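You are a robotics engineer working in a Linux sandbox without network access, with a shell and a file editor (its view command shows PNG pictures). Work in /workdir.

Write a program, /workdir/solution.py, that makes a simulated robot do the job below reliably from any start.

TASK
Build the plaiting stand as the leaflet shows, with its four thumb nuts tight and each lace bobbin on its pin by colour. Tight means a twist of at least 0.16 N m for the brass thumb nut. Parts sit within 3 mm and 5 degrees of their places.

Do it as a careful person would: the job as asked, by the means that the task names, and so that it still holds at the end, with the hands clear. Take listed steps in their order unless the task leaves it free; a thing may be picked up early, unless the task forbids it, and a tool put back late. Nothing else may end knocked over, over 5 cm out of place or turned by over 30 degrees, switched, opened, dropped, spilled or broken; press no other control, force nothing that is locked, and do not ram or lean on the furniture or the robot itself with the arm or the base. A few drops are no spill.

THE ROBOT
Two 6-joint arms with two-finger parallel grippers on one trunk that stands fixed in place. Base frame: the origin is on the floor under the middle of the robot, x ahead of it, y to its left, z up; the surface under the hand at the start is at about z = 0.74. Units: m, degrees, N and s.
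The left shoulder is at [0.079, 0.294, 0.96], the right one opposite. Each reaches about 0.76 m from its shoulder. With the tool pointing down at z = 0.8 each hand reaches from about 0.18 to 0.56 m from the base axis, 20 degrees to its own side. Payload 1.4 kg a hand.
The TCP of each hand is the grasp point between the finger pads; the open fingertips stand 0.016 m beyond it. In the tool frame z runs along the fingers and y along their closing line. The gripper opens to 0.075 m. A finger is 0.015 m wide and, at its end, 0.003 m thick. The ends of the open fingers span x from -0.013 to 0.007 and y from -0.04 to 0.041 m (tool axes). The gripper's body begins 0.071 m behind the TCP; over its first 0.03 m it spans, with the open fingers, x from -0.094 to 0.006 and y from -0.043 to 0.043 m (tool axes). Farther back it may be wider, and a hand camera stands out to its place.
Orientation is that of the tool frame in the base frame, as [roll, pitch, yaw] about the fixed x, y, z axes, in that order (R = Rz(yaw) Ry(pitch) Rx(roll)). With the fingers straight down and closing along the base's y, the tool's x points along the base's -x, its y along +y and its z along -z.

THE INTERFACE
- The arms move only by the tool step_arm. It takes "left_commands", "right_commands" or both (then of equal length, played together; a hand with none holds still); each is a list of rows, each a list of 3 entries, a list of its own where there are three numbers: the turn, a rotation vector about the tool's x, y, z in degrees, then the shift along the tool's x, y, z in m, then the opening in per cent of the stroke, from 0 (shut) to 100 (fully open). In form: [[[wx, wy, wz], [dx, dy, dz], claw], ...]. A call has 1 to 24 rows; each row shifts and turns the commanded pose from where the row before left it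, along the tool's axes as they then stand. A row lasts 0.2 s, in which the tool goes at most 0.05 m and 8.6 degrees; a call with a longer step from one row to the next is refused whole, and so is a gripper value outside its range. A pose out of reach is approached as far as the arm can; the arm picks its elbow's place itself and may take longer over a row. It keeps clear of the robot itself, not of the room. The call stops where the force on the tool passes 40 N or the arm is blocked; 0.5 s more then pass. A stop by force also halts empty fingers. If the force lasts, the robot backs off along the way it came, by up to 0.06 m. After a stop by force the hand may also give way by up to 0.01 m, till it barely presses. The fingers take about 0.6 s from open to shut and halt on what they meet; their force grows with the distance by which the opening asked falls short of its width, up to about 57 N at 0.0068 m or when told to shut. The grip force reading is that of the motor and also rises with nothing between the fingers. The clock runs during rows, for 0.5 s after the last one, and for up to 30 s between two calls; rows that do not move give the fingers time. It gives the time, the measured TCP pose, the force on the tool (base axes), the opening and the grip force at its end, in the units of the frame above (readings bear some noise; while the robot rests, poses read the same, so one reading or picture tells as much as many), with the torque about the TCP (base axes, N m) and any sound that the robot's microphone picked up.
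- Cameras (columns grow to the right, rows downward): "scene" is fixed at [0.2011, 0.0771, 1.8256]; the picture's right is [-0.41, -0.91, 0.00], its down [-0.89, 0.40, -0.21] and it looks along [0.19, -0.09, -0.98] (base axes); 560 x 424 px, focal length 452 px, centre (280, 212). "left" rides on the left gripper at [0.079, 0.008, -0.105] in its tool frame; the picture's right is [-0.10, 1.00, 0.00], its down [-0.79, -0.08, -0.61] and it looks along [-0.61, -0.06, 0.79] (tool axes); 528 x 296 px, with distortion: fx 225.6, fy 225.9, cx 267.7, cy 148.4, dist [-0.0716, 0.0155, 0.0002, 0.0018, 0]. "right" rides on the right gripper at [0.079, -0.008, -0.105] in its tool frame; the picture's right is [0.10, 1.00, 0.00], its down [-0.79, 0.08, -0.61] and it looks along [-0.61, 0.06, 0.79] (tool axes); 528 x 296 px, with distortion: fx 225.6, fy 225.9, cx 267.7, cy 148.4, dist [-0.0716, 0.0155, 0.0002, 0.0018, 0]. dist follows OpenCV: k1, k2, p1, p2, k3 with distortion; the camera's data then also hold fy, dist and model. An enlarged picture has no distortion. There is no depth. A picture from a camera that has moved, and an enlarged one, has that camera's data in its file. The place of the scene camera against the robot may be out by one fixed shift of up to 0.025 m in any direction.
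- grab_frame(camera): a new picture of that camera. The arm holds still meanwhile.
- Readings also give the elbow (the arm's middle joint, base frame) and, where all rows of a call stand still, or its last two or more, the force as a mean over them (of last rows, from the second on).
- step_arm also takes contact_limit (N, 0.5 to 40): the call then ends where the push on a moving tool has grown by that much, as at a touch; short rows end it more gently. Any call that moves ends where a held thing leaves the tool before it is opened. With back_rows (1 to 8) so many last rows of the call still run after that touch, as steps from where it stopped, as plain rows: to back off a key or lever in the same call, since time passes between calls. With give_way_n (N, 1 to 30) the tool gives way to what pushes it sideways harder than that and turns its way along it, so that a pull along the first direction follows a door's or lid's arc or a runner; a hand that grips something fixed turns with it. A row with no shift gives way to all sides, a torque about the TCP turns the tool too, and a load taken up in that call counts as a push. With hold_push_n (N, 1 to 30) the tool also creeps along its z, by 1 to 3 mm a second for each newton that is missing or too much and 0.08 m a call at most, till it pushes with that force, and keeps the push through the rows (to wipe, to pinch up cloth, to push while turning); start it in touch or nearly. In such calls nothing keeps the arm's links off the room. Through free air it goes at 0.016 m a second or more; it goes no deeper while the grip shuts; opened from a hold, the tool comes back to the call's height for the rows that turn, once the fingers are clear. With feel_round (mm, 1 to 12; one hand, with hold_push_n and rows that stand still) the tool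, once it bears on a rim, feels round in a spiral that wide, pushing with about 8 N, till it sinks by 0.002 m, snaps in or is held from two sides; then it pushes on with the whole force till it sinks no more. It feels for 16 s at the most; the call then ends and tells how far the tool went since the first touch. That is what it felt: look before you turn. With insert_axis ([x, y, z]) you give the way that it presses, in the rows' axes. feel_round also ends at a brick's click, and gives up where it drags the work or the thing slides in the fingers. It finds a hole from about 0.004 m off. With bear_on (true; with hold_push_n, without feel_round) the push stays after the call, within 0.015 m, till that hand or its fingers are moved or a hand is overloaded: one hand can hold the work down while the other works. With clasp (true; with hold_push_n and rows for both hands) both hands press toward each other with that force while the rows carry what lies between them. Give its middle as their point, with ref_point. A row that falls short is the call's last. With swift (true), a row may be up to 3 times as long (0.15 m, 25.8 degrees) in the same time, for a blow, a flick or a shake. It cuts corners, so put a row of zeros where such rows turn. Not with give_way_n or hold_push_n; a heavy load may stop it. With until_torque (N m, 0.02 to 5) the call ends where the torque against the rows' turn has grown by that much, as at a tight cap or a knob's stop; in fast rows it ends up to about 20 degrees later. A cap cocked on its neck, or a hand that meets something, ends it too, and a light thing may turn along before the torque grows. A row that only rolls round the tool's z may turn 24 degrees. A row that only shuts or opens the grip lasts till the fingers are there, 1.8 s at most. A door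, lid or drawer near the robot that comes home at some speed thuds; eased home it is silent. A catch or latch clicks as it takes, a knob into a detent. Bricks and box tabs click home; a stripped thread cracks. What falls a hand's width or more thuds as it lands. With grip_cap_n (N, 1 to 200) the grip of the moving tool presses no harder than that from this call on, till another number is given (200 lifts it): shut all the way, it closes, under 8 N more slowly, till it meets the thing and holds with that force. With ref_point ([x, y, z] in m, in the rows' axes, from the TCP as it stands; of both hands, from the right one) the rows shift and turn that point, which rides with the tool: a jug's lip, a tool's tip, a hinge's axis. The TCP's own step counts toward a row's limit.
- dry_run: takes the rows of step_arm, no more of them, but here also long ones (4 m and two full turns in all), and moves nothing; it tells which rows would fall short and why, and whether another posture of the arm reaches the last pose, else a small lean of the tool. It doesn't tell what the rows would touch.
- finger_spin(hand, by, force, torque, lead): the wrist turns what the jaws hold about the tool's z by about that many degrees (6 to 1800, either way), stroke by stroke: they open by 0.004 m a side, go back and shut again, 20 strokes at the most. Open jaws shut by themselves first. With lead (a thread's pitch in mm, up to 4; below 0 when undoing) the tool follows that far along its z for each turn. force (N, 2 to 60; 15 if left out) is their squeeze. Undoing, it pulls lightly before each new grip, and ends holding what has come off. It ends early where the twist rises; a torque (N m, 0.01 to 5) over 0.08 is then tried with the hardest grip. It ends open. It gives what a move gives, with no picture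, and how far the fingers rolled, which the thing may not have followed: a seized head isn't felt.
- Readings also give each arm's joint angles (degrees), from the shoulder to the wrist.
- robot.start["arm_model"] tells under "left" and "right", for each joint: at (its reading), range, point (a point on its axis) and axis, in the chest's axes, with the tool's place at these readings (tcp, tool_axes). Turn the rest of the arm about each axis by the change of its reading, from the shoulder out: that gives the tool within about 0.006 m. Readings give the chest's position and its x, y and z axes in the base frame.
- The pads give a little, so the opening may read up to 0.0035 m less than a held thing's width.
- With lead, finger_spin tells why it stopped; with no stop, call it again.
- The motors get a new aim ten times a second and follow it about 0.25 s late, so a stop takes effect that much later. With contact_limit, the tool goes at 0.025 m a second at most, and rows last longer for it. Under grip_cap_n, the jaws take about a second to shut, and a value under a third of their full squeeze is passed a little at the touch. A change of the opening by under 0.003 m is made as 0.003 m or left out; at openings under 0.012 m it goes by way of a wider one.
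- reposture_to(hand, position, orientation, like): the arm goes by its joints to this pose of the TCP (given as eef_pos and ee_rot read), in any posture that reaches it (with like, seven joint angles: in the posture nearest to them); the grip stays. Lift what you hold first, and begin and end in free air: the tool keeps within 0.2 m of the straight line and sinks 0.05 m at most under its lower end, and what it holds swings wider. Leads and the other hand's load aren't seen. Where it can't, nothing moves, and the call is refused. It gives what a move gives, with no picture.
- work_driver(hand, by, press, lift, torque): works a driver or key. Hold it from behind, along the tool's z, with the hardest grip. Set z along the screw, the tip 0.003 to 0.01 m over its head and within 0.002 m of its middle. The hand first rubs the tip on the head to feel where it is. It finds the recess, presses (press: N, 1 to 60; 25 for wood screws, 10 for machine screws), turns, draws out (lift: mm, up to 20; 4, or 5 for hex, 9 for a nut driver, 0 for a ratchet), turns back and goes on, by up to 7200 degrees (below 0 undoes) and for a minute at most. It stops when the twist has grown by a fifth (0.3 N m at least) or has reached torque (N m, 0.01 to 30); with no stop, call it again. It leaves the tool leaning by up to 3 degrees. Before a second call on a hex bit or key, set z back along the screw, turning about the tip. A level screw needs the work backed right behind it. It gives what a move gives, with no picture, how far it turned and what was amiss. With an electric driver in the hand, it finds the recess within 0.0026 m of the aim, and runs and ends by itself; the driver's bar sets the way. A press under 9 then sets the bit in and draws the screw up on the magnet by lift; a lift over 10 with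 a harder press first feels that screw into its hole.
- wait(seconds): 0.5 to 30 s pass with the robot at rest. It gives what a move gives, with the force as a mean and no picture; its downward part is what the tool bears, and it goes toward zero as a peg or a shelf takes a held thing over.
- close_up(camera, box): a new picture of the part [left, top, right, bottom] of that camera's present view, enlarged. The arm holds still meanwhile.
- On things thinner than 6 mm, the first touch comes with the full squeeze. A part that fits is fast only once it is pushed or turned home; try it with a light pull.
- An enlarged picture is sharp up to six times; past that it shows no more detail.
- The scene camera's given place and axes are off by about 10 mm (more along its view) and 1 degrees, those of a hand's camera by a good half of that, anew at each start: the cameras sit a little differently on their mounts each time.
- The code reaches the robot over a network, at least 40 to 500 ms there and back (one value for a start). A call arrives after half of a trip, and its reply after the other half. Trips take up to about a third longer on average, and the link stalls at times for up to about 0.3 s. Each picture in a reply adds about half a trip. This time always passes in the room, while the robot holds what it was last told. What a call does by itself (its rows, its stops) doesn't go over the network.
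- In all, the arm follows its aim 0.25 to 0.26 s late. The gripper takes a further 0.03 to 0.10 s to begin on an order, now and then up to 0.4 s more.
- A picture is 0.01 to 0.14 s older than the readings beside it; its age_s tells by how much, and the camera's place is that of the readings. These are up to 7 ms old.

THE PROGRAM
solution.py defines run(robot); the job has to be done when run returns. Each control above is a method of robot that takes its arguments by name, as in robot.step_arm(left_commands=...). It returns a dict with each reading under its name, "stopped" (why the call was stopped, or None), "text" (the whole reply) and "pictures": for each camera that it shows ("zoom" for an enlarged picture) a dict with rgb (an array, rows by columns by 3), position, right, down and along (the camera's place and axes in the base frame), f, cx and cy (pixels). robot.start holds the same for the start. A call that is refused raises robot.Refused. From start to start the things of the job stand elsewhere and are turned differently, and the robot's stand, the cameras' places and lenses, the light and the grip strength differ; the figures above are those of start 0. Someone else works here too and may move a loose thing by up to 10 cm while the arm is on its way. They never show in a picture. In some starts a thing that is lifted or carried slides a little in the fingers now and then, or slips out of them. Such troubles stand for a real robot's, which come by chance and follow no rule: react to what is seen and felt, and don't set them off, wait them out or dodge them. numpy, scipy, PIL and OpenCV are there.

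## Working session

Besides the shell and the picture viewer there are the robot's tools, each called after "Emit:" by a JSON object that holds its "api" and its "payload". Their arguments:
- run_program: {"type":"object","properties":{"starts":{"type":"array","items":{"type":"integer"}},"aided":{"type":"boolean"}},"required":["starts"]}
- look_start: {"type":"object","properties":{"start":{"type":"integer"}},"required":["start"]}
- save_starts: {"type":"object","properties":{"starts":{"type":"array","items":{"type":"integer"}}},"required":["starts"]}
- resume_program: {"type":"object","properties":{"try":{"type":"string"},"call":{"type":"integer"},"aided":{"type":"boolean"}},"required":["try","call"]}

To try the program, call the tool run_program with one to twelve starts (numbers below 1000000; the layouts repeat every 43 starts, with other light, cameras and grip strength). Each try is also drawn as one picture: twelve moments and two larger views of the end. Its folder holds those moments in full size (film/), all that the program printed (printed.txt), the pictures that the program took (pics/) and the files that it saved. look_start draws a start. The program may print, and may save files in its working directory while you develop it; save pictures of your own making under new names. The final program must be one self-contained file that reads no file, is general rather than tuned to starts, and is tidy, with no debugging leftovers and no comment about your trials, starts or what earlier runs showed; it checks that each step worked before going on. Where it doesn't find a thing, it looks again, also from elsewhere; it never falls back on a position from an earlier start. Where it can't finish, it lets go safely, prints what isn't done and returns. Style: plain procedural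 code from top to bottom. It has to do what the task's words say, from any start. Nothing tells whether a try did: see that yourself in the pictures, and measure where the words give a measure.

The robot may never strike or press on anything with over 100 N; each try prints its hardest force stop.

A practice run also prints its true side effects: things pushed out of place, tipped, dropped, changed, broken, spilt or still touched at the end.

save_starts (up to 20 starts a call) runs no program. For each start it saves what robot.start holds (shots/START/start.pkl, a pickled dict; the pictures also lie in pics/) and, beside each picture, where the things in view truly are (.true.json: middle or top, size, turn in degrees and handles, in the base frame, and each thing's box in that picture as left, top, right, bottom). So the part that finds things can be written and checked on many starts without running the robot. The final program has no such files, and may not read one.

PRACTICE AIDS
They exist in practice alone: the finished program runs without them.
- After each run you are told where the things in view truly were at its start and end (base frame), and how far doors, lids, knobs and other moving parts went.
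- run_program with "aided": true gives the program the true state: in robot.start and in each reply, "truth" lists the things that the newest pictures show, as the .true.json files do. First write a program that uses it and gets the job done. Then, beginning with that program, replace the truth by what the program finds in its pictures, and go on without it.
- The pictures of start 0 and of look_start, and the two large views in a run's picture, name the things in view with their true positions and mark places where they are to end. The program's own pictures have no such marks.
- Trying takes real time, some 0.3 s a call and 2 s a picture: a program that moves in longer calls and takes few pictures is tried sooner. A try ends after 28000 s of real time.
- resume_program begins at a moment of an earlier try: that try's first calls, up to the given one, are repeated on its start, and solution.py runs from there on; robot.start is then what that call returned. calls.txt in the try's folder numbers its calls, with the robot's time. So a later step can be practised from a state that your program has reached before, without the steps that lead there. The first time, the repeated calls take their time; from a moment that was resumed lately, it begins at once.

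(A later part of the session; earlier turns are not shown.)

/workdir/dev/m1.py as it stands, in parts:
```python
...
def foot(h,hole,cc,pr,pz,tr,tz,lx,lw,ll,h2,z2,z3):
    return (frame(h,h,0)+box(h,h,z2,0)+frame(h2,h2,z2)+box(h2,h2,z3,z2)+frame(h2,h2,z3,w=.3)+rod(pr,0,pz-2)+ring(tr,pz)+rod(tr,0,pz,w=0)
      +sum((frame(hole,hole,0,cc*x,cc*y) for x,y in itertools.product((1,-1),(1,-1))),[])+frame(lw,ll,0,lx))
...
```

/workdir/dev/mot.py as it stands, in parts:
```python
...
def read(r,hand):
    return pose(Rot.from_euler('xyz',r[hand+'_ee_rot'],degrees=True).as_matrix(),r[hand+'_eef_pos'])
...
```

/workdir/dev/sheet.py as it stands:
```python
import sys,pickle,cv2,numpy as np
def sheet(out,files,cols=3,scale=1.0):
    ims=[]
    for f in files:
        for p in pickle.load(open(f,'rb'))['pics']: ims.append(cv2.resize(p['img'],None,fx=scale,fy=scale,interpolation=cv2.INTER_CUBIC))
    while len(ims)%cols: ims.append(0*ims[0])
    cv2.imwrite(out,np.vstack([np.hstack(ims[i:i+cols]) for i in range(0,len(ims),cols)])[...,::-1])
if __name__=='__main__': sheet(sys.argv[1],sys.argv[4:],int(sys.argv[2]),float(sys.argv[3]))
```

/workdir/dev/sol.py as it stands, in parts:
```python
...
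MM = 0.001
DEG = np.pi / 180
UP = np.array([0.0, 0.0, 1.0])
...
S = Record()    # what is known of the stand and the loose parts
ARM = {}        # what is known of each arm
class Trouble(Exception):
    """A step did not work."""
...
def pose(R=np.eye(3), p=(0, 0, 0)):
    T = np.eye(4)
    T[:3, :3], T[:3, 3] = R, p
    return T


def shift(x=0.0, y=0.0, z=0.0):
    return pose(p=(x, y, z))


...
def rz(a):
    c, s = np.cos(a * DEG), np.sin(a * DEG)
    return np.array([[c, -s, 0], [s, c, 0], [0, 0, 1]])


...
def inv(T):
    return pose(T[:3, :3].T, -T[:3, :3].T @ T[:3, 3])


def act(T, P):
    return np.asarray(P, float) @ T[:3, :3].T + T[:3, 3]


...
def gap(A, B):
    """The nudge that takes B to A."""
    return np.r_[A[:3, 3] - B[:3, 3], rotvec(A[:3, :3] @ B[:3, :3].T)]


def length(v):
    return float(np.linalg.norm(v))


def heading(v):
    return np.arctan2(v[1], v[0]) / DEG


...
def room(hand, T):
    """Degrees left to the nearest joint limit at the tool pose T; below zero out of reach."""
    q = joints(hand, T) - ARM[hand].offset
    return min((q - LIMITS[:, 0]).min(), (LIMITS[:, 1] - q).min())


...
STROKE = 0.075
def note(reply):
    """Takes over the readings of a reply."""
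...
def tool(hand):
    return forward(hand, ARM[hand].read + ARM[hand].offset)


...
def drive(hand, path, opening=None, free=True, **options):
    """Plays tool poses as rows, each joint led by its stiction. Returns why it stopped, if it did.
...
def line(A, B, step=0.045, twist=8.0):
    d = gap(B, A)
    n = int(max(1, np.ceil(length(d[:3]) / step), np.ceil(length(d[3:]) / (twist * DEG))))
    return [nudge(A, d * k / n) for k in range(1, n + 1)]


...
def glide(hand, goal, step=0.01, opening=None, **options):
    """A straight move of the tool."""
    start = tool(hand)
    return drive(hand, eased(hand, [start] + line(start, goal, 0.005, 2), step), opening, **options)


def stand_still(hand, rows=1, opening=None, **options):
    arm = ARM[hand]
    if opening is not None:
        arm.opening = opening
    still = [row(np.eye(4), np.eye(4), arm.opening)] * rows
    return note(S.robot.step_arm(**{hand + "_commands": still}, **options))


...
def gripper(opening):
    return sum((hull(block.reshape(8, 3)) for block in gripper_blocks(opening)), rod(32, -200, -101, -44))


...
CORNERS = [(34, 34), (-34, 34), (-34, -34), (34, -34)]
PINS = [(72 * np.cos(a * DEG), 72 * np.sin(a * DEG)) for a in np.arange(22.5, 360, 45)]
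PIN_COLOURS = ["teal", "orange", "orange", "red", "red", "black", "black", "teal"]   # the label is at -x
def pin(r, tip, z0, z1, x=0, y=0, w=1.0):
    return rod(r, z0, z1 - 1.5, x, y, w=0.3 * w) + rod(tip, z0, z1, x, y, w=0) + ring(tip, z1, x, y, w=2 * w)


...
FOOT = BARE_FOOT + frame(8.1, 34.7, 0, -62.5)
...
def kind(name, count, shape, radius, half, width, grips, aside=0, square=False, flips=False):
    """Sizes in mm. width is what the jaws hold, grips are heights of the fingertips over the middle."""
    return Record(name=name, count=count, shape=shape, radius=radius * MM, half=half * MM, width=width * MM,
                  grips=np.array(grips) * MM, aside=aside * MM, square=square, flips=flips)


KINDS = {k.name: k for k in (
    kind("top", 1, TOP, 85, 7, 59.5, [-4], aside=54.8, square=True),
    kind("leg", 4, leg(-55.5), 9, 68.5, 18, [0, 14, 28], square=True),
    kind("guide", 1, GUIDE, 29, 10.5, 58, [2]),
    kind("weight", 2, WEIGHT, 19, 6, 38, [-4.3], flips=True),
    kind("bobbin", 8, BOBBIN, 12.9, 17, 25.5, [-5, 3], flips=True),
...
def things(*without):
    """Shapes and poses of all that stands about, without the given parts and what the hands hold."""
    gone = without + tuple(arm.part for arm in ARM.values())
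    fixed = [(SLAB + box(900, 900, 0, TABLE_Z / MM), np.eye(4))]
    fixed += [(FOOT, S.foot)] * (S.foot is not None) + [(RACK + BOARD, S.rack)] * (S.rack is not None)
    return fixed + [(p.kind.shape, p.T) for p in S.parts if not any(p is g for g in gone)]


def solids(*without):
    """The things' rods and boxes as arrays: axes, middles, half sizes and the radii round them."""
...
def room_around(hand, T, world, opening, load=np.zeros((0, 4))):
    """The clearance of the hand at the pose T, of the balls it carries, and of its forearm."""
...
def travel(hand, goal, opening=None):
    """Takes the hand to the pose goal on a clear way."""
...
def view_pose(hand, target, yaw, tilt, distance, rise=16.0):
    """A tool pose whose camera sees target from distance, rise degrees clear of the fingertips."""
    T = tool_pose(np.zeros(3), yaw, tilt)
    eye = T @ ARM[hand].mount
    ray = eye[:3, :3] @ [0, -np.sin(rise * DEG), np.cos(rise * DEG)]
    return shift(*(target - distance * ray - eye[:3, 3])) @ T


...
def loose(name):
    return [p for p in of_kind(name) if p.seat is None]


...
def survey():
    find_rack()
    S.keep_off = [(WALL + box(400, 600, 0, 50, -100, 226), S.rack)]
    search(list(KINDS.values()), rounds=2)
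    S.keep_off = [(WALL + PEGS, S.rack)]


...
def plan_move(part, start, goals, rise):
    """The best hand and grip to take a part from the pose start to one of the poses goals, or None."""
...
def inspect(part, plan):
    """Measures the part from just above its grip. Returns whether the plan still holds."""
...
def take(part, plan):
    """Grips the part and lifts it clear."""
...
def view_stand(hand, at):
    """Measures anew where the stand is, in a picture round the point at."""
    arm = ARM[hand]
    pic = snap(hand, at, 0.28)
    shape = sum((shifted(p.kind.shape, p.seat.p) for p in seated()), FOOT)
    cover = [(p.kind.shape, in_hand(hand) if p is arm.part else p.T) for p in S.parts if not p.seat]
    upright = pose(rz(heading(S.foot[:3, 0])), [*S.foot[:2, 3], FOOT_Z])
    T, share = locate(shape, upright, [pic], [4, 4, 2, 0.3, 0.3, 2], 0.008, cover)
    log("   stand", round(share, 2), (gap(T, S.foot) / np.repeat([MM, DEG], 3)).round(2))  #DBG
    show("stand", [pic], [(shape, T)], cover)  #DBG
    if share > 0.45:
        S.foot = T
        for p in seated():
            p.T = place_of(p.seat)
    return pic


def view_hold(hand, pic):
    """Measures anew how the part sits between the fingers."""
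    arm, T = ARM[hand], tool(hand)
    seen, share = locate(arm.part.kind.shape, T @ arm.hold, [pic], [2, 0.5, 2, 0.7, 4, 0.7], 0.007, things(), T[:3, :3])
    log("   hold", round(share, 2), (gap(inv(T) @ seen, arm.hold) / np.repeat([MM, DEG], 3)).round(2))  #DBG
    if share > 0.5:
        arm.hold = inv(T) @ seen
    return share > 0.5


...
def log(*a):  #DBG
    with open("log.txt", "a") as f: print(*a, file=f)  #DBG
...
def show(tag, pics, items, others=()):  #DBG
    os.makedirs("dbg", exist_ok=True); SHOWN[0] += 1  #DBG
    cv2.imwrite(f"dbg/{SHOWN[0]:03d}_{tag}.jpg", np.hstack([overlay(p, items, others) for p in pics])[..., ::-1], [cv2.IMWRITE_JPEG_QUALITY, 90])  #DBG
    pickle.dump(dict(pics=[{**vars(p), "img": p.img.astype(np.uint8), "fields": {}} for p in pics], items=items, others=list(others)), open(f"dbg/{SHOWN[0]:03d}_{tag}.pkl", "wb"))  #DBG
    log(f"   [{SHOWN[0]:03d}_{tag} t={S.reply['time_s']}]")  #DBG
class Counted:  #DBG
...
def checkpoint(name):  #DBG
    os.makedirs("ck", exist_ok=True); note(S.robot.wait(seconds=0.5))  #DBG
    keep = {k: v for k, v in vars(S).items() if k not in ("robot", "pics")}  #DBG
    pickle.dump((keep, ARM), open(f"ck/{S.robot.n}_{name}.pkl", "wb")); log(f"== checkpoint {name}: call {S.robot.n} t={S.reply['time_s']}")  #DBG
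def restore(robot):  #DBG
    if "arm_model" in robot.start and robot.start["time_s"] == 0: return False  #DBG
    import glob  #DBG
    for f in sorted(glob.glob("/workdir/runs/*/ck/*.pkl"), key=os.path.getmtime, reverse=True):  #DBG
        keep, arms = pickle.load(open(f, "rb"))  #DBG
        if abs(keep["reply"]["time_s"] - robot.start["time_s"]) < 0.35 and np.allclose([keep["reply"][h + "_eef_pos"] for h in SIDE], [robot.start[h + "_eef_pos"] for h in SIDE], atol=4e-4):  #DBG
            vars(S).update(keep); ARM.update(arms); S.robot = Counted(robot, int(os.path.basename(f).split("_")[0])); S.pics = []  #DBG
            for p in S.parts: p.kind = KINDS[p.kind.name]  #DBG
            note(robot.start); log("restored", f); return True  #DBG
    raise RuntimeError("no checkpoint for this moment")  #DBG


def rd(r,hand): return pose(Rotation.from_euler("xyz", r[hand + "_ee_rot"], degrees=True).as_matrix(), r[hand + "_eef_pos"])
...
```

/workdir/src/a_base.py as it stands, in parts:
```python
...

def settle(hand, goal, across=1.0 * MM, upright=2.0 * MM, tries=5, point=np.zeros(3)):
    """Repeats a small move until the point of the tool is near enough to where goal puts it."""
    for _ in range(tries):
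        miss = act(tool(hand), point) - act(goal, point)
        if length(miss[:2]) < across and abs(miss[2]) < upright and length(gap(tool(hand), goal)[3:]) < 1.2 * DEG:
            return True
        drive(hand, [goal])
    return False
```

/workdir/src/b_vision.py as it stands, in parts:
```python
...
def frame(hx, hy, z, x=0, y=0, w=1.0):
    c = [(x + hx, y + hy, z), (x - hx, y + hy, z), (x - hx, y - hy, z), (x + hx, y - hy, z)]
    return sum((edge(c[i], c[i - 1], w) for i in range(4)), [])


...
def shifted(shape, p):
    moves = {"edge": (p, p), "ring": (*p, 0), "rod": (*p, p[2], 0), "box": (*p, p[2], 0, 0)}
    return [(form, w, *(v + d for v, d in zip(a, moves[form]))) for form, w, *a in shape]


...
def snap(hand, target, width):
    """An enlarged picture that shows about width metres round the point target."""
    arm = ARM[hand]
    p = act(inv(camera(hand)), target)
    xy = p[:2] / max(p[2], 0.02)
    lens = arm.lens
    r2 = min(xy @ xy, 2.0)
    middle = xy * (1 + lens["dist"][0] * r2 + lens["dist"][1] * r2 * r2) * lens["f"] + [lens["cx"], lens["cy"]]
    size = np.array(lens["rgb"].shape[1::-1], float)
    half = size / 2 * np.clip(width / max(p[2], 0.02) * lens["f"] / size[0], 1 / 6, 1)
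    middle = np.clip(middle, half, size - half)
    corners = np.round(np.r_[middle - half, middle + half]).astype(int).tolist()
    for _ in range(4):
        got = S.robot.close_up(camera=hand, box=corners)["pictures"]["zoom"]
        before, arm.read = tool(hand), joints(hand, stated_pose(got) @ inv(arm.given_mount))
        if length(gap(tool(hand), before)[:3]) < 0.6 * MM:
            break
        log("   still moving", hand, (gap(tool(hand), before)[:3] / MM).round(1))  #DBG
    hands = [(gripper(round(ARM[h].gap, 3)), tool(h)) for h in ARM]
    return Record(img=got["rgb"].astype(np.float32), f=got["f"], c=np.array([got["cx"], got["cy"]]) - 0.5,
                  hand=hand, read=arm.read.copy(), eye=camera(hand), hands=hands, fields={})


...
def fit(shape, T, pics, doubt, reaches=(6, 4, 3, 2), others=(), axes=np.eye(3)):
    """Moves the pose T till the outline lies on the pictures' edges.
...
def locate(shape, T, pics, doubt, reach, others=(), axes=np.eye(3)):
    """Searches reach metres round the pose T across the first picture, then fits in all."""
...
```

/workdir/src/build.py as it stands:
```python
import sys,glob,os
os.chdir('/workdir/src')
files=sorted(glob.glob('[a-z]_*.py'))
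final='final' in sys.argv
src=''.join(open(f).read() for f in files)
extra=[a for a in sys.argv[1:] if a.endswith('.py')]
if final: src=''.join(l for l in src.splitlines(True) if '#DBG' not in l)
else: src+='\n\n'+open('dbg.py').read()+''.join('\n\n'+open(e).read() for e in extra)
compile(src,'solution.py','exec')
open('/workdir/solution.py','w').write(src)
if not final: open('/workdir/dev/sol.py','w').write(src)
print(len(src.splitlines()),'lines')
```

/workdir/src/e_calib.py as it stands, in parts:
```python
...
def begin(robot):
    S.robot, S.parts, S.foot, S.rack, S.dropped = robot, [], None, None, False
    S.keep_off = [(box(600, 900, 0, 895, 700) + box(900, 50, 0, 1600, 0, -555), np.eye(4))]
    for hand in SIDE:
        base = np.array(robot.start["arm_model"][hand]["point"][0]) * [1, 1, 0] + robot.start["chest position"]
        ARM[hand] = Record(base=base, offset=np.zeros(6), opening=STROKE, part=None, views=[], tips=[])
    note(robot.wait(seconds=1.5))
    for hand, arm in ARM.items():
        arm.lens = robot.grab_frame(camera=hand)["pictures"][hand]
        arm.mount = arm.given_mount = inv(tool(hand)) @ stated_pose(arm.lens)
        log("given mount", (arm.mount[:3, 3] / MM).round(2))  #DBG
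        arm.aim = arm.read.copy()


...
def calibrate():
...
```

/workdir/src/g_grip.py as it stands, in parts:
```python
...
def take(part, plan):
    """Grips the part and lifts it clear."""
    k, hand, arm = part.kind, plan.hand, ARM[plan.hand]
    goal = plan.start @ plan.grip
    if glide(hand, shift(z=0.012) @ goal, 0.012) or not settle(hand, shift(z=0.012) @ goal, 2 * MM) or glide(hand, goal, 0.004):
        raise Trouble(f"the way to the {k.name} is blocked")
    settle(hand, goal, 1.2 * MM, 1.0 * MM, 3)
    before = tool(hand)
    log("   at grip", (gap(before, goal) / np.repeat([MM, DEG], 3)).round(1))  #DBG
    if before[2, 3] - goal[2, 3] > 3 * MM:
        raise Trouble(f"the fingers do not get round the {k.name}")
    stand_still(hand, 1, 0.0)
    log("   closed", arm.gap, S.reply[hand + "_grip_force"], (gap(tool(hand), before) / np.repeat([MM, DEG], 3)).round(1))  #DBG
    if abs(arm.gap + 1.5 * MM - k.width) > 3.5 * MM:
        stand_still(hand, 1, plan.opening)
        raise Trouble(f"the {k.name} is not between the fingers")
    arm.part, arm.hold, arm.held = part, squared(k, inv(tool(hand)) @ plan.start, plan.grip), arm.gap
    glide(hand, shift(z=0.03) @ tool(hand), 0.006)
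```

```bash
cd /workdir/src; python3 - <<'E'
s=open('b_vision.py').read()
a=s.index('    for _ in range(4):\n        got = S.robot.close_up'); b=s.index('    hands = [(gripper(round')
s=s[:a]+'    got = S.robot.close_up(camera=hand, box=corners)["pictures"]["zoom"]\n'+s[b:]
open('b_vision.py','w').write(s)
s=open('e_calib.py').read()
s=s.replace('''    note(robot.wait(seconds=1.5))
    for hand, arm in ARM.items():
        arm.lens = robot.grab_frame(camera=hand)["pictures"][hand]
''','''    note(robot.start)
    for hand, arm in ARM.items():
        arm.lens = robot.start["pictures"][hand]
''').replace('''        log("given mount", (arm.mount[:3, 3] / MM).round(2))  #DBG\n''','')
open('e_calib.py','w').write(s)
E
cat > h_place.py <<'E'


# ---------------------------------------------------------------- measuring the stand and the held part

def seat(name, x, y, z, lead, colour=None):
    """A part's place in the foot's frame. The part begins to engage at the height lead over that place."""
    return Record(kind=KINDS[name], p=np.array([x, y, z]) * MM, lead=lead * MM, colour=colour)


STUDS = sum((pin(2.95, 2.05, 114, 124, x, y) for x, y in CORNERS), [])
SEATS = ([seat("weight", 0, 0, z + 6, 30.2 - z) for z in (0, 12)]
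         + [seat("leg", x, y, 55.5, 13) for x, y in CORNERS]
         + [seat("top", 0, 0, 107, 24)]
         + [seat("nut", x, y, 120, 10) for x, y in CORNERS]
         + [seat("guide", 0, 0, 111.5, 13)]
         + [seat("bobbin", x, y, 131, 18, c) for (x, y), c in zip(PINS, PIN_COLOURS)])


def seated():
    return [p for p in S.parts if p.seat]


def place_of(seat):
    return S.foot @ shift(*seat.p)


def in_hand(hand):
    return tool(hand) @ ARM[hand].hold


def stand_shape():
    """The storey of the stand that is being built, in the foot's frame."""
    upper = [p for p in seated() if p.seat.p[2] > 0.1]
    return sum((shifted(p.kind.shape, p.seat.p) for p in upper or seated()), STUDS if upper else FOOT)


def view_stand(hand, at, width=0.28, reach=0.008):
    """Measures anew where the stand is, in a picture round the point at."""
    pic, shape = snap(hand, at, width), stand_shape()
    cover = [(p.kind.shape, in_hand(hand) if p is ARM[hand].part else p.T) for p in S.parts if not p.seat]
    upright = pose(rz(heading(S.foot[:3, 0])), S.foot[:3, 3])
    T, share = locate(shape, upright, [pic], [4, 4, 3, 0.3, 0.3, 2], reach, cover)
    log("   stand", round(share, 2), (gap(T, S.foot) / np.repeat([MM, DEG], 3)).round(2))  #DBG
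    show("stand", [pic], [(shape, T)], cover)  #DBG
    if share > 0.45:
        S.foot = T
        for p in seated():
            p.T = place_of(p.seat)
    return pic


def view_hold(hand, pic):
    """Measures anew how the part sits between the fingers."""
    arm, T = ARM[hand], tool(hand)
    seen, share = locate(arm.part.kind.shape, T @ arm.hold, [pic], [2, 0.5, 2, 0.7, 4, 0.7], 0.007, things(), T[:3, :3])
    log("   hold", round(share, 2), (gap(inv(T) @ seen, arm.hold) / np.repeat([MM, DEG], 3)).round(2))  #DBG
    show("hold", [pic], [(arm.part.kind.shape, seen)], things())  #DBG
    if share > 0.5:
        arm.hold = inv(T) @ seen
    return share > 0.5


def mouth_of(k, T):
    return act(T, -k.half * UP)


def miss_of(hand, seat):
    """From the seat to the held part, at the part's lower end."""
    return mouth_of(seat.kind, in_hand(hand)) - mouth_of(seat.kind, place_of(seat))


def sight(hand, seat):
    """Measures the stand and the held part from where the hand is."""
    k = seat.kind
    view_stand(hand, mouth_of(k, place_of(seat)), 0.24 + k.radius)
    view_hold(hand, snap(hand, in_hand(hand)[:3, 3], 0.07 + 2.2 * max(k.radius, k.half)))


# ---------------------------------------------------------------- setting a part on the stand

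def over(hand, seat, turned, d):
    """The tool pose that puts the held part at the offset d from its seat."""
    return shift(*d) @ place_of(seat) @ turned @ inv(ARM[hand].hold)


def engage(hand, seat, turned):
    """Lowers the held part onto its pin or into its hole, and goes round again where it comes down beside it."""
    bias = np.zeros(3)
    for attempt in range(12):
        heights = seat.lead + np.array([9, 9, 6, 4, 2, 0, -2, -4, -6, -8, -10]) * MM
        if attempt:
            heights = np.r_[seat.lead + 3 * MM, heights]
        drive(hand, [over(hand, seat, turned, z * UP - bias) for z in heights], free=False)
        miss = miss_of(hand, seat)
        log("   attempt", attempt, (miss / MM - seat.lead / MM * UP).round(1), "bias", (bias / MM).round(1), S.reply[hand + "_force"], S.reply["time_s"])  #DBG
        if miss[2] < seat.lead - 5 * MM:
            return True
        sight(hand, seat)
        log("      seen", (miss_of(hand, seat) / MM - seat.lead / MM * UP).round(1))  #DBG
        bias[:2] += 0.6 * miss[:2]
    return False


def let_go(hand, opening):
    """Takes the load off the arm, opens the fingers and lifts them."""
    arm = ARM[hand]
    drive(hand, [tool(hand)], free=False)
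    stand_still(hand, 1, opening)
    arm.part = None
    glide(hand, shift(z=0.04) @ tool(hand), 0.008)


def set_down(part, plan, seat):
    hand, arm = plan.hand, ARM[plan.hand]
    turned = inv(place_of(seat)) @ plan.goal
    travel(hand, over(hand, seat, turned, (seat.lead + 0.014) * UP))
    sight(hand, seat)
    checkpoint("hover_" + part.kind.name)  #DBG
    if not engage(hand, seat, turned):
        raise Trouble(f"the {part.kind.name} does not go in")
    side = miss_of(hand, seat) * [1, 1, 0]
    drive(hand, line(tool(hand), over(hand, seat, turned, side - 4 * MM * UP), 0.003), free=False)
    log("   down", (miss_of(hand, seat) / MM).round(1), S.reply[hand + "_force"])  #DBG
    let_go(hand, plan.opening)
    part.seat, part.T = seat, place_of(seat)
    pic = view_stand(hand, part.T[:3, 3], 0.24)
    T, share = fit(part.kind.shape, part.T, [pic], [3, 3, 3, 3, 3, 3], (6, 4, 3, 2), things(part))
    log("   placed", round(share, 2), (gap(T, part.T) / np.repeat([MM, DEG], 3)).round(1))  #DBG
E
cat > exp/d2.py <<'E'
def fit_part(st):
    plans=[(plan_move(p,p.T,[place_of(st)],st.lead+0.02),p) for p in loose(st.kind.name)]
    plan,part=min([x for x in plans if x[0]],key=lambda x:x[0].cost)
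    if not inspect(part,plan): log('plan does not hold')
    take(part,plan)
    set_down(part,plan,st)
    checkpoint('set_'+st.kind.name)
def todo(name):
    seats=[s for s in SEATS if s.kind.name==name and not any(np.allclose(p.seat.p,s.p) and p.kind.name==name for p in seated())]
    if name!='weight': seats.sort(key=lambda s:-min(length(place_of(s)[:2,3]-a.base[:2]) for a in ARM.values()))
    return seats
def run(robot):
    if not restore(robot):
        begin(Counted(robot)); calibrate(); survey(); checkpoint('survey')
    for name in ('weight','leg'):
        for st in todo(name): fit_part(st)
E
python3 build.py exp/d2.py
```

```text
1416 lines
```

Emit:
{"api": "run_program", "payload": {"starts": [17]}}

```text
start 17: the program crashed; ended at 202 s after 114 calls; force stops 0; side effects: none; picture: runs/020_start17/film.png
truly, at the start (base frame, m): plaiting stand foot middle [0.445, 0.065, 0.784], turned -90.0 degrees; brass counterweight middle [0.259, -0.048, 0.76], turned 125.0 degrees; brass counterweight middle [0.322, -0.097, 0.76], turned -17.0 degrees; stand leg middle [0.53, -0.08, 0.823], turned -90.0 degrees; stand leg middle [0.53, -0.132, 0.823], turned -90.0 degrees; stand leg middle [0.53, -0.184, 0.823], turned -90.0 degrees; stand leg middle [0.53, -0.236, 0.823], turned -90.0 degrees; round stand top middle [0.47, 0.295, 0.784], turned -90.0 degrees; white lace guide middle [0.3, 0.12, 0.764], turned -90.0 degrees; red lace bobbin middle [0.375, -0.127, 0.771], turned -90.0 degrees; red lace bobbin middle [0.445, -0.184, 0.771], turned -90.0 degrees; black lace bobbin middle [0.454, -0.054, 0.771], turned 41.0 degrees; black lace bobbin middle [0.395, -0.335, 0.757], turned 179.0 degrees; teal lace bobbin middle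 [0.449, -0.288, 0.771], turned 92.0 degrees; teal lace bobbin middle [0.375, -0.07, 0.771], turned -90.0 degrees; orange lace bobbin middle [0.351, -0.173, 0.771], turned 96.0 degrees
truly, at the end (base frame, m): plaiting stand foot middle [0.445, 0.065, 0.784], turned -90.0 degrees; brass counterweight middle [0.445, 0.065, 0.803], turned 170.0 degrees; brass counterweight middle [0.445, 0.065, 0.791], turned 13.0 degrees; stand leg middle [0.53, -0.08, 0.823], turned -90.0 degrees; stand leg middle [0.53, -0.132, 0.823], turned -90.0 degrees; stand leg middle [0.53, -0.184, 0.823], turned -90.0 degrees; stand leg middle [0.53, -0.236, 0.823], turned -90.0 degrees; round stand top middle [0.47, 0.295, 0.784], turned -90.0 degrees; white lace guide middle [0.3, 0.12, 0.764], turned -90.0 degrees; red lace bobbin middle [0.375, -0.127, 0.771], turned -90.0 degrees; red lace bobbin middle [0.445, -0.184, 0.771], turned -90.0 degrees; black lace bobbin middle [0.454, -0.054, 0.771], turned 41.0 degrees; black lace bobbin middle [0.395, -0.335, 0.757], turned 179.0 degrees; teal lace bobbin middle [0.449, -0.288, 0.771], turned 92.0 degrees; teal lace bobbin middle [0.375, -0.07, 0.771], turned -90.0 degrees; orange lace bobbin middle [0.351, -0.173, 0.771], turned 96.0 degrees
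Traceback (most recent call last):
  File "solution.py", line 1416, in run
    for st in todo(name): fit_part(st)
                          ~~~~~~~~^^^^
  File "solution.py", line 1405, in fit_part
    take(part,plan)
    ~~~~^^^^^^^^^^^
  File "solution.py", line 1219, in take
    raise Trouble(f"the way to the {k.name} is blocked")
<run_path>.Trouble: the way to the leg is blocked
```

```bash
cd /workdir/runs; grep -E "rms" 020*/log.txt; sed -n '/checkpoint survey/,$p' 020*/log.txt | grep -v '^   \[' | cut -c1-200; cat 020*/printed.txt | tail
```

```text
left rms [0.7  0.91 0.66 0.15 0.06 0.14]
right rms [0.92 1.   0.5  0.07 0.15 0.19]
== checkpoint survey: call 60 t=119.2
plan weight left tilt 10 cost 0.3 yaws -60 -31
plan weight left tilt 10 cost 1.1 yaws -75 -31
inspect weight 0.83 [ 0.1  2.2  3.9 -0.4  0.1  0. ]
   at grip [ 0.4 -0.6 -0.3  0.   0.   0.2]
   closed 0.0363 55.3 [ 0.1  0.1 -0.1 -0.   0.   0. ]
   stand 0.86 [-0.72  0.17  1.74  0.01 -0.06 -0.06]
   hold 0.91 [ 0.75  0.03 -0.05 -0.14  0.25  0.03]
== checkpoint hover_weight: call 74 t=141.1
   attempt 0 [ 1.1 -1.8 -1.1] bias [0. 0. 0.] [0.6, -0.5, 6.0] 144.0
   stand 0.86 [-1.16 -1.06 -1.14 -0.    0.08 -0.09]
   hold 0.89 [-0.04 -0.04  0.06  0.06 -0.02 -0.01]
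      seen [ 2.3 -0.8 -0. ]
   attempt 1 [ 0.2  0.4 -7.7] bias [ 0.6 -1.1  0. ] [-0.2, 0.4, -0.3] 147.7
   down [-0.   0.4  0.5] [0.5, -1.0, 2.1]
   stand 0.84 [ 0.59  0.37  1.44 -0.1  -0.06 -0.01]
   placed 0.83 [-0.4  0.6  0.5 -1.5 -1.2  0. ]
== checkpoint set_weight: call 84 t=155.9
plan weight left tilt 10 cost 1.1 yaws -75 -31
inspect weight 0.84 [-0.8  3.7  1.9 -0.2  0.   0. ]
   at grip [ 0.4  0.3  0.4  0.1 -0.3  0.1]
   closed 0.0365 54.8 [ 1.  -0.2  0.1 -0.1  0.3  0. ]
   stand 0.83 [ 0.8   1.57 -1.03  0.03  0.07  0.24]
   hold 0.87 [ 0.73 -0.06 -1.07  0.35 -0.02 -0.06]
== checkpoint hover_weight: call 97 t=175.8
   attempt 0 [ -1.1  -1.5 -10.1] bias [0. 0. 0.] [-0.2, 0.0, -0.5] 178.6
   down [-1.3 -2.6 -0.1] [1.3, -0.8, 4.1]
   stand 0.83 [-1.03 -2.04  0.87  0.03 -0.02 -0.22]
   placed 0.82 [-1.1  0.7  1.5 -1.2 -0.5  0. ]
== checkpoint set_weight: call 104 t=186.1
plan leg right tilt 20 cost 10.2 yaws -1 -1
plan leg right tilt 20 cost 9.6 yaws -1 -1
plan leg right tilt 20 cost 9.0 yaws -1 -1
plan leg right tilt 20 cost 8.3 yaws -1 -1
inspect leg 0.76 [-2.   4.3 -1.1 -0.2 -0.1  0.2]
  File "solution.py", line 1416, in run
    for st in todo(name): fit_part(st)
                          ~~~~~~~~^^^^
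  File "solution.py", line 1405, in fit_part
    take(part,plan)
    ~~~~^^^^^^^^^^^
  File "solution.py", line 1219, in take
    raise Trouble(f"the way to the {k.name} is blocked")
<run_path>.Trouble: the way to the leg is blocked
```

```bash
cd /workdir/src; python3 - <<'E'
s=open('a_base.py').read()
a=s.index('def settle(')
s=s[:a]+'''def settle(hand, goal, across, upright=2.0 * MM, tries=5):
    """Repeats a small move until the tool is near enough to goal. Returns how far it is off sideways."""
    for attempt in range(tries + 1):
        miss = gap(tool(hand), goal)
        if attempt == tries or length(miss[:2]) < across and abs(miss[2]) < upright and length(miss[3:]) < 1.2 * DEG:
            return length(miss[:2])
        log("      settle", (miss / np.repeat([MM, DEG], 3)).round(1))  #DBG
        drive(hand, [goal])
'''
open('a_base.py','w').write(s)
s=open('g_grip.py').read()
s=s.replace("or not settle(hand, shift(z=0.012) @ goal, 2 * MM) or","or settle(hand, shift(z=0.012) @ goal, 2 * MM, 3 * MM) > 4 * MM or")
open('g_grip.py','w').write(s)
E
python3 build.py exp/d2.py
```

```text
1416 lines
```

Emit:
{"api": "resume_program", "payload": {"try": "020_start17", "call": 104}}

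```text
start 17: the program crashed; ended at 258 s after 50 calls; force stops 0; side effects: plait leg3 is still touched; picture: runs/021_start17/film.png
truly, at the start (base frame, m): plaiting stand foot middle [0.445, 0.065, 0.784], turned -90.0 degrees; brass counterweight middle [0.259, -0.048, 0.76], turned 125.0 degrees; brass counterweight middle [0.322, -0.097, 0.76], turned -17.0 degrees; stand leg middle [0.53, -0.08, 0.823], turned -90.0 degrees; stand leg middle [0.53, -0.132, 0.823], turned -90.0 degrees; stand leg middle [0.53, -0.184, 0.823], turned -90.0 degrees; stand leg middle [0.53, -0.236, 0.823], turned -90.0 degrees; round stand top middle [0.47, 0.295, 0.784], turned -90.0 degrees; white lace guide middle [0.3, 0.12, 0.764], turned -90.0 degrees; red lace bobbin middle [0.375, -0.127, 0.771], turned -90.0 degrees; red lace bobbin middle [0.445, -0.184, 0.771], turned -90.0 degrees; black lace bobbin middle [0.454, -0.054, 0.771], turned 41.0 degrees; black lace bobbin middle [0.395, -0.335, 0.757], turned 179.0 degrees; teal lace bobbin middle [0.449, -0.288, 0.771], turned 92.0 degrees; teal lace bobbin middle [0.375, -0.07, 0.771], turned -90.0 degrees; orange lace bobbin middle [0.351, -0.173, 0.771], turned 96.0 degrees
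truly, at the end (base frame, m): plaiting stand foot middle [0.445, 0.065, 0.784], turned -90.0 degrees; brass counterweight middle [0.445, 0.065, 0.803], turned 170.0 degrees; brass counterweight middle [0.445, 0.066, 0.791], turned 13.0 degrees; stand leg middle [0.53, -0.08, 0.823], turned -90.0 degrees; stand leg middle [0.53, -0.132, 0.823], turned -90.0 degrees; stand leg middle [0.53, -0.184, 0.823], turned -90.0 degrees; stand leg middle [0.476, 0.029, 0.853], turned -90.0 degrees; round stand top middle [0.47, 0.295, 0.784], turned -90.0 degrees; white lace guide middle [0.3, 0.12, 0.764], turned -90.0 degrees; red lace bobbin middle [0.375, -0.127, 0.771], turned -90.0 degrees; red lace bobbin middle [0.445, -0.184, 0.771], turned -90.0 degrees; black lace bobbin middle [0.454, -0.054, 0.771], turned 41.0 degrees; black lace bobbin middle [0.395, -0.335, 0.757], turned 179.0 degrees; teal lace bobbin middle [0.449, -0.288, 0.771], turned 92.0 degrees; teal lace bobbin middle [0.375, -0.07, 0.771], turned -90.0 degrees; orange lace bobbin middle [0.351, -0.173, 0.771], turned 96.0 degrees
Traceback (most recent call last):
  File "solution.py", line 1416, in run
    for st in todo(name): fit_part(st)
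                          ~~~~~~~~^^^^
  File "solution.py", line 1406, in fit_part
    set_down(part,plan,st)
    ~~~~~~~~^^^^^^^^^^^^^^
  File "solution.py", line 1351, in set_down
    raise Trouble(f"the {part.kind.name} does not go in")
<run_path>.Trouble: the leg does not go in
```

```bash
cd /workdir/runs; cat 021*/log.txt | grep -v '^   \[' | cut -c1-200
```

```text
restored /workdir/runs/020_start17/ck/104_set_weight.pkl
plan leg right tilt 20 cost 10.2 yaws -1 -1
plan leg right tilt 20 cost 9.6 yaws -1 -1
plan leg right tilt 20 cost 9.0 yaws -1 -1
plan leg right tilt 20 cost 8.3 yaws -1 -1
inspect leg 0.75 [-2.3  4.4 -1.1 -0.2 -0.1  0.1]
      settle [ 0.8 -0.7  1.5 -0.1 -0.1  0. ]
   at grip [-0.7 -0.8 -0.9  0.   0.1  0.1]
   closed 0.0171 55.0 [ 0.   1.4 -0.  -0.   0.   0.1]
   stand 0.86 [ 1.33  2.85 -2.36  0.01  0.07  0.19]
   hold 0.7 [-3.48  0.15 -2.26  0.4   4.05 -0.34]
== checkpoint hover_leg: call 118 t=213.2
   attempt 0 [ 0.2 -1.6  4. ] bias [0. 0. 0.] [0.7, 1.0, 7.7] 216.1
   stand 0.83 [-1.25  0.96 -1.41  0.03  0.01  0.08]
   hold 0.67 [-0.34  0.01  0.27  0.21  0.3  -0.14]
      seen [ 1.5 -3.   5.4]
   attempt 1 [1.7 0.7 5.1] bias [ 0.1 -1.   0. ] [-0.5, -0.1, 7.3] 219.9
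   stand 0.82 [-0.43  0.42  0.29 -0.02  0.07 -0.12]
   hold 0.68 [-0.16  0.    0.26  0.1   0.27 -0.07]
      seen [2.1 0.2 4.7]
   attempt 2 [ 1.  -1.   4.5] bias [ 1.1 -0.6  0. ] [0.3, 2.9, 9.3] 223.6
   stand 0.82 [ 0.65 -0.67  0.01  0.02 -0.03  0.03]
   hold 0.68 [ 0.18 -0.07 -0.21  0.02  0.02 -0.05]
      seen [ 0.  -0.4  4.6]
   attempt 3 [-1.4 -0.3  4.5] bias [ 1.7 -1.2  0. ] [-0.7, 1.0, 8.3] 227.3
   stand 0.81 [ 0.27  0.03 -0.08 -0.01 -0.01 -0.11]
   hold 0.66 [ 0.22 -0.01 -0.3   0.02 -0.24 -0.04]
      seen [-1.6 -0.3  4.7]
   attempt 4 [-1.5  0.3  4.5] bias [ 0.9 -1.3  0. ] [-0.6, 0.7, 9.3] 231.1
   stand 0.82 [-0.07  0.14 -0.2   0.01  0.    0.08]
   hold 0.68 [-0.42  0.1   0.68 -0.    0.45  0.03]
      seen [-1.3  0.2  4.3]
   attempt 5 [0.6 2.1 5.1] bias [ 0.  -1.2  0. ] [-0.4, 0.7, 8.1] 234.9
   stand 0.82 [ 0.13 -0.56  0.2  -0.03 -0.01  0.02]
   hold 0.73 [-0.4  -0.    0.47  0.11  0.32 -0.07]
      seen [0.7 2.5 4.6]
   attempt 6 [0.3 1.1 4.6] bias [0.4 0.1 0. ] [0.4, 0.9, 7.5] 238.7
   stand 0.82 [ 0.45 -0.51  0.06 -0.03 -0.02 -0.08]
   hold 0.68 [-0.18  0.07  0.15  0.07  0.08 -0.  ]
      seen [0.  1.6 4.4]
   attempt 7 [-0.7 -0.3  3.8] bias [0.6 0.7 0. ] [-0.5, 1.0, 8.4] 242.5
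   stand 0.82 [ 0.32 -0.36 -0.08  0.02  0.04 -0.12]
   hold 0.71 [-0.18  0.03  0.3   0.    0.45 -0.01]
      seen [-1.2  0.2  3.8]
   attempt 8 [-0.5 -0.1  3.7] bias [0.1 0.5 0. ] [-2.3, -0.1, 7.7] 246.3
   stand 0.82 [ 0.16 -0.19 -0.14  0.   -0.03  0.05]
   hold 0.66 [ 0.16  0.   -0.29  0.   -0.31  0.02]
      seen [-0.6  0.1  4. ]
   attempt 9 [ 0.  -0.   3.9] bias [-0.2  0.5  0. ] [0.1, 1.6, 8.5] 250.2
   stand 0.82 [ 0.1  -0.12 -0.04 -0.02  0.06 -0.08]
   hold 0.71 [-0.35  0.04  0.59  0.05  0.43  0.  ]
      seen [0.  0.2 3.6]
   attempt 10 [-0.2 -0.8  3.7] bias [-0.2  0.5  0. ] [-0.5, 0.7, 9.3] 253.9
   stand 0.82 [ 0.32  0.08  0.11 -0.04 -0.05 -0.  ]
   hold 0.68 [-0.43  0.1   0.51  0.03  0.26  0.04]
      seen [-0.3 -0.8  3.2]
   attempt 11 [-0.5 -1.3  3.3] bias [-0.3  0.   0. ] [-0.1, 0.9, 8.9] 257.7
   stand 0.82 [-0.21  0.07  0.19  0.05 -0.    0.05]
   hold 0.64 [ 0.13  0.   -0.28 -0.02 -0.31  0.02]
      seen [-0.2 -1.4  3.4]
```

```bash
cd /workdir/runs/021_start17/dbg; ls | head -12; python3 - <<'E'
import cv2,numpy as np,glob
f=sorted(glob.glob('*.jpg'))
a=cv2.imread(f[0]); b=np.hstack([cv2.imread(f[1]),cv2.imread(f[2])]); c=np.hstack([cv2.imread(f[21]),cv2.imread(f[22])])
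cv2.imwrite('/tmp/a.png',cv2.resize(np.vstack([a,b,c]),None,fx=1.3,fy=1.3,interpolation=cv2.INTER_CUBIC))
E
```

```text
001_inspect_leg.jpg
001_inspect_leg.pkl
002_stand.jpg
002_stand.pkl
003_hold.jpg
003_hold.pkl
004_stand.jpg
004_stand.pkl
005_hold.jpg
005_hold.pkl
006_stand.jpg
006_stand.pkl
```

View /tmp/a.png

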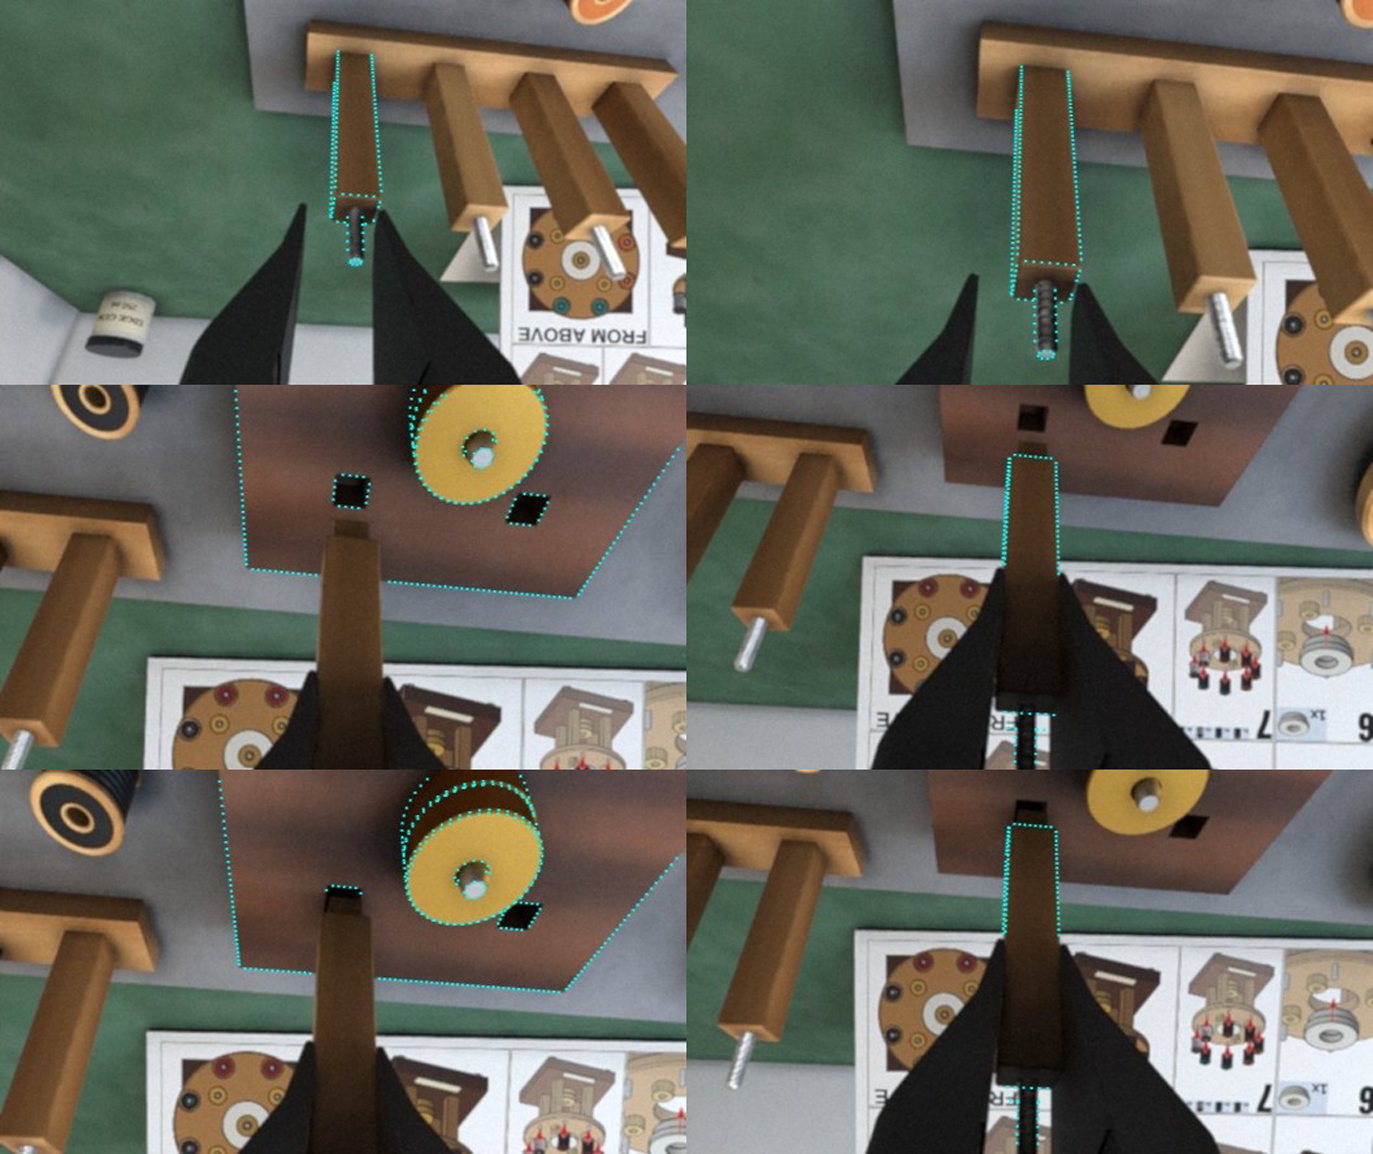

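```bash
cd /workdir/src; cat > exp/d3.py <<'E'
def run(robot):
    restore(robot)
    hand='right'; arm=ARM[hand]
    glide(hand,shift(z=0.025)@tool(hand),0.01)
    m=mouth_of(arm.part.kind,in_hand(hand))
    pics=[snap(hand,m,0.04),snap(hand,m,0.08)]
    for yaw,tilt,d in ((-60,40,0.15),(-70,50,0.2)):
        T=view_pose('left',m,yaw,tilt,d,22)
        log(room('left',T),T[:3,3],room_around('left',T,solids(),STROKE))
        if room('left',T)>2:
            travel('left',T,STROKE)
            pics+=[snap('left',m,0.03),snap('left',m+0.04*UP,0.3)]
    show('tenon',pics,[(arm.part.kind.shape,in_hand(hand))])
E
python3 build.py exp/d3.py
```

```text
1413 lines
```

Emit:
{"api": "resume_program", "payload": {"try": "021_start17", "call": 118}}

```text
start 17: the program crashed; ended at 213 s after 0 calls; force stops 0; side effects: plait leg3 is still touched; picture: runs/022_start17/film.png
truly, at the start (base frame, m): plaiting stand foot middle [0.445, 0.065, 0.784], turned -90.0 degrees; brass counterweight middle [0.259, -0.048, 0.76], turned 125.0 degrees; brass counterweight middle [0.322, -0.097, 0.76], turned -17.0 degrees; stand leg middle [0.53, -0.08, 0.823], turned -90.0 degrees; stand leg middle [0.53, -0.132, 0.823], turned -90.0 degrees; stand leg middle [0.53, -0.184, 0.823], turned -90.0 degrees; stand leg middle [0.53, -0.236, 0.823], turned -90.0 degrees; round stand top middle [0.47, 0.295, 0.784], turned -90.0 degrees; white lace guide middle [0.3, 0.12, 0.764], turned -90.0 degrees; red lace bobbin middle [0.375, -0.127, 0.771], turned -90.0 degrees; red lace bobbin middle [0.445, -0.184, 0.771], turned -90.0 degrees; black lace bobbin middle [0.454, -0.054, 0.771], turned 41.0 degrees; black lace bobbin middle [0.395, -0.335, 0.757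], turned 179.0 degrees; teal lace bobbin middle [0.449, -0.288, 0.771], turned 92.0 degrees; teal lace bobbin middle [0.375, -0.07, 0.771], turned -90.0 degrees; orange lace bobbin middle [0.351, -0.173, 0.771], turned 96.0 degrees
truly, at the end (base frame, m): plaiting stand foot middle [0.445, 0.065, 0.784], turned -90.0 degrees; brass counterweight middle [0.445, 0.065, 0.803], turned 170.0 degrees; brass counterweight middle [0.445, 0.065, 0.791], turned 13.0 degrees; stand leg middle [0.53, -0.08, 0.823], turned -90.0 degrees; stand leg middle [0.53, -0.132, 0.823], turned -90.0 degrees; stand leg middle [0.53, -0.184, 0.823], turned -90.0 degrees; stand leg middle [0.482, 0.03, 0.872], turned -90.0 degrees; round stand top middle [0.47, 0.295, 0.784], turned -90.0 degrees; white lace guide middle [0.3, 0.12, 0.764], turned -90.0 degrees; red lace bobbin middle [0.375, -0.127, 0.771], turned -90.0 degrees; red lace bobbin middle [0.445, -0.184, 0.771], turned -90.0 degrees; black lace bobbin middle [0.454, -0.054, 0.771], turned 41.0 degrees; black lace bobbin middle [0.395, -0.335, 0.757], turned 179.0 degrees; teal lace bobbin middle [0.449, -0.288, 0.771], turned 92.0 degrees; teal lace bobbin middle [0.375, -0.07, 0.771], turned -90.0 degrees; orange lace bobbin middle [0.351, -0.173, 0.771], turned 96.0 degrees
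Traceback (most recent call last):
  File "solution.py", line 1402, in run
    restore(robot)
    ~~~~~~~^^^^^^^
  File "solution.py", line 1398, in restore
    raise RuntimeError("no checkpoint for this moment")  #DBG
    ^^^^^^^^^^^^^^^^^^^^^^^^^^^^^^^^^^^^^^^^^^^^^^^^^^^
RuntimeError: no checkpoint for this moment
```

```bash
cd /workdir; cat runs/022*/log.txt; python3 dev/sheet.py /tmp/a.png 2 1.4 runs/022*/dbg/001*.pkl
```

```text
cat: 'runs/022*/log.txt': No such file or directory
Traceback (most recent call last):
  File "/workdir/dev/sheet.py", line 8, in <module>
    if __name__=='__main__': sheet(sys.argv[1],sys.argv[4:],int(sys.argv[2]),float(sys.argv[3]))
                             ~~~~~^^^^^^^^^^^^^^^^^^^^^^^^^^^^^^^^^^^^^^^^^^^^^^^^^^^^^^^^^^^^^^
  File "/workdir/dev/sheet.py", line 5, in sheet
    for p in pickle.load(open(f,'rb'))['pics']: ims.append(cv2.resize(p['img'],None,fx=scale,fy=scale,interpolation=cv2.INTER_CUBIC))
                         ~~~~^^^^^^^^
FileNotFoundError: [Errno 2] No such file or directory: 'runs/022*/dbg/001*.pkl'
```

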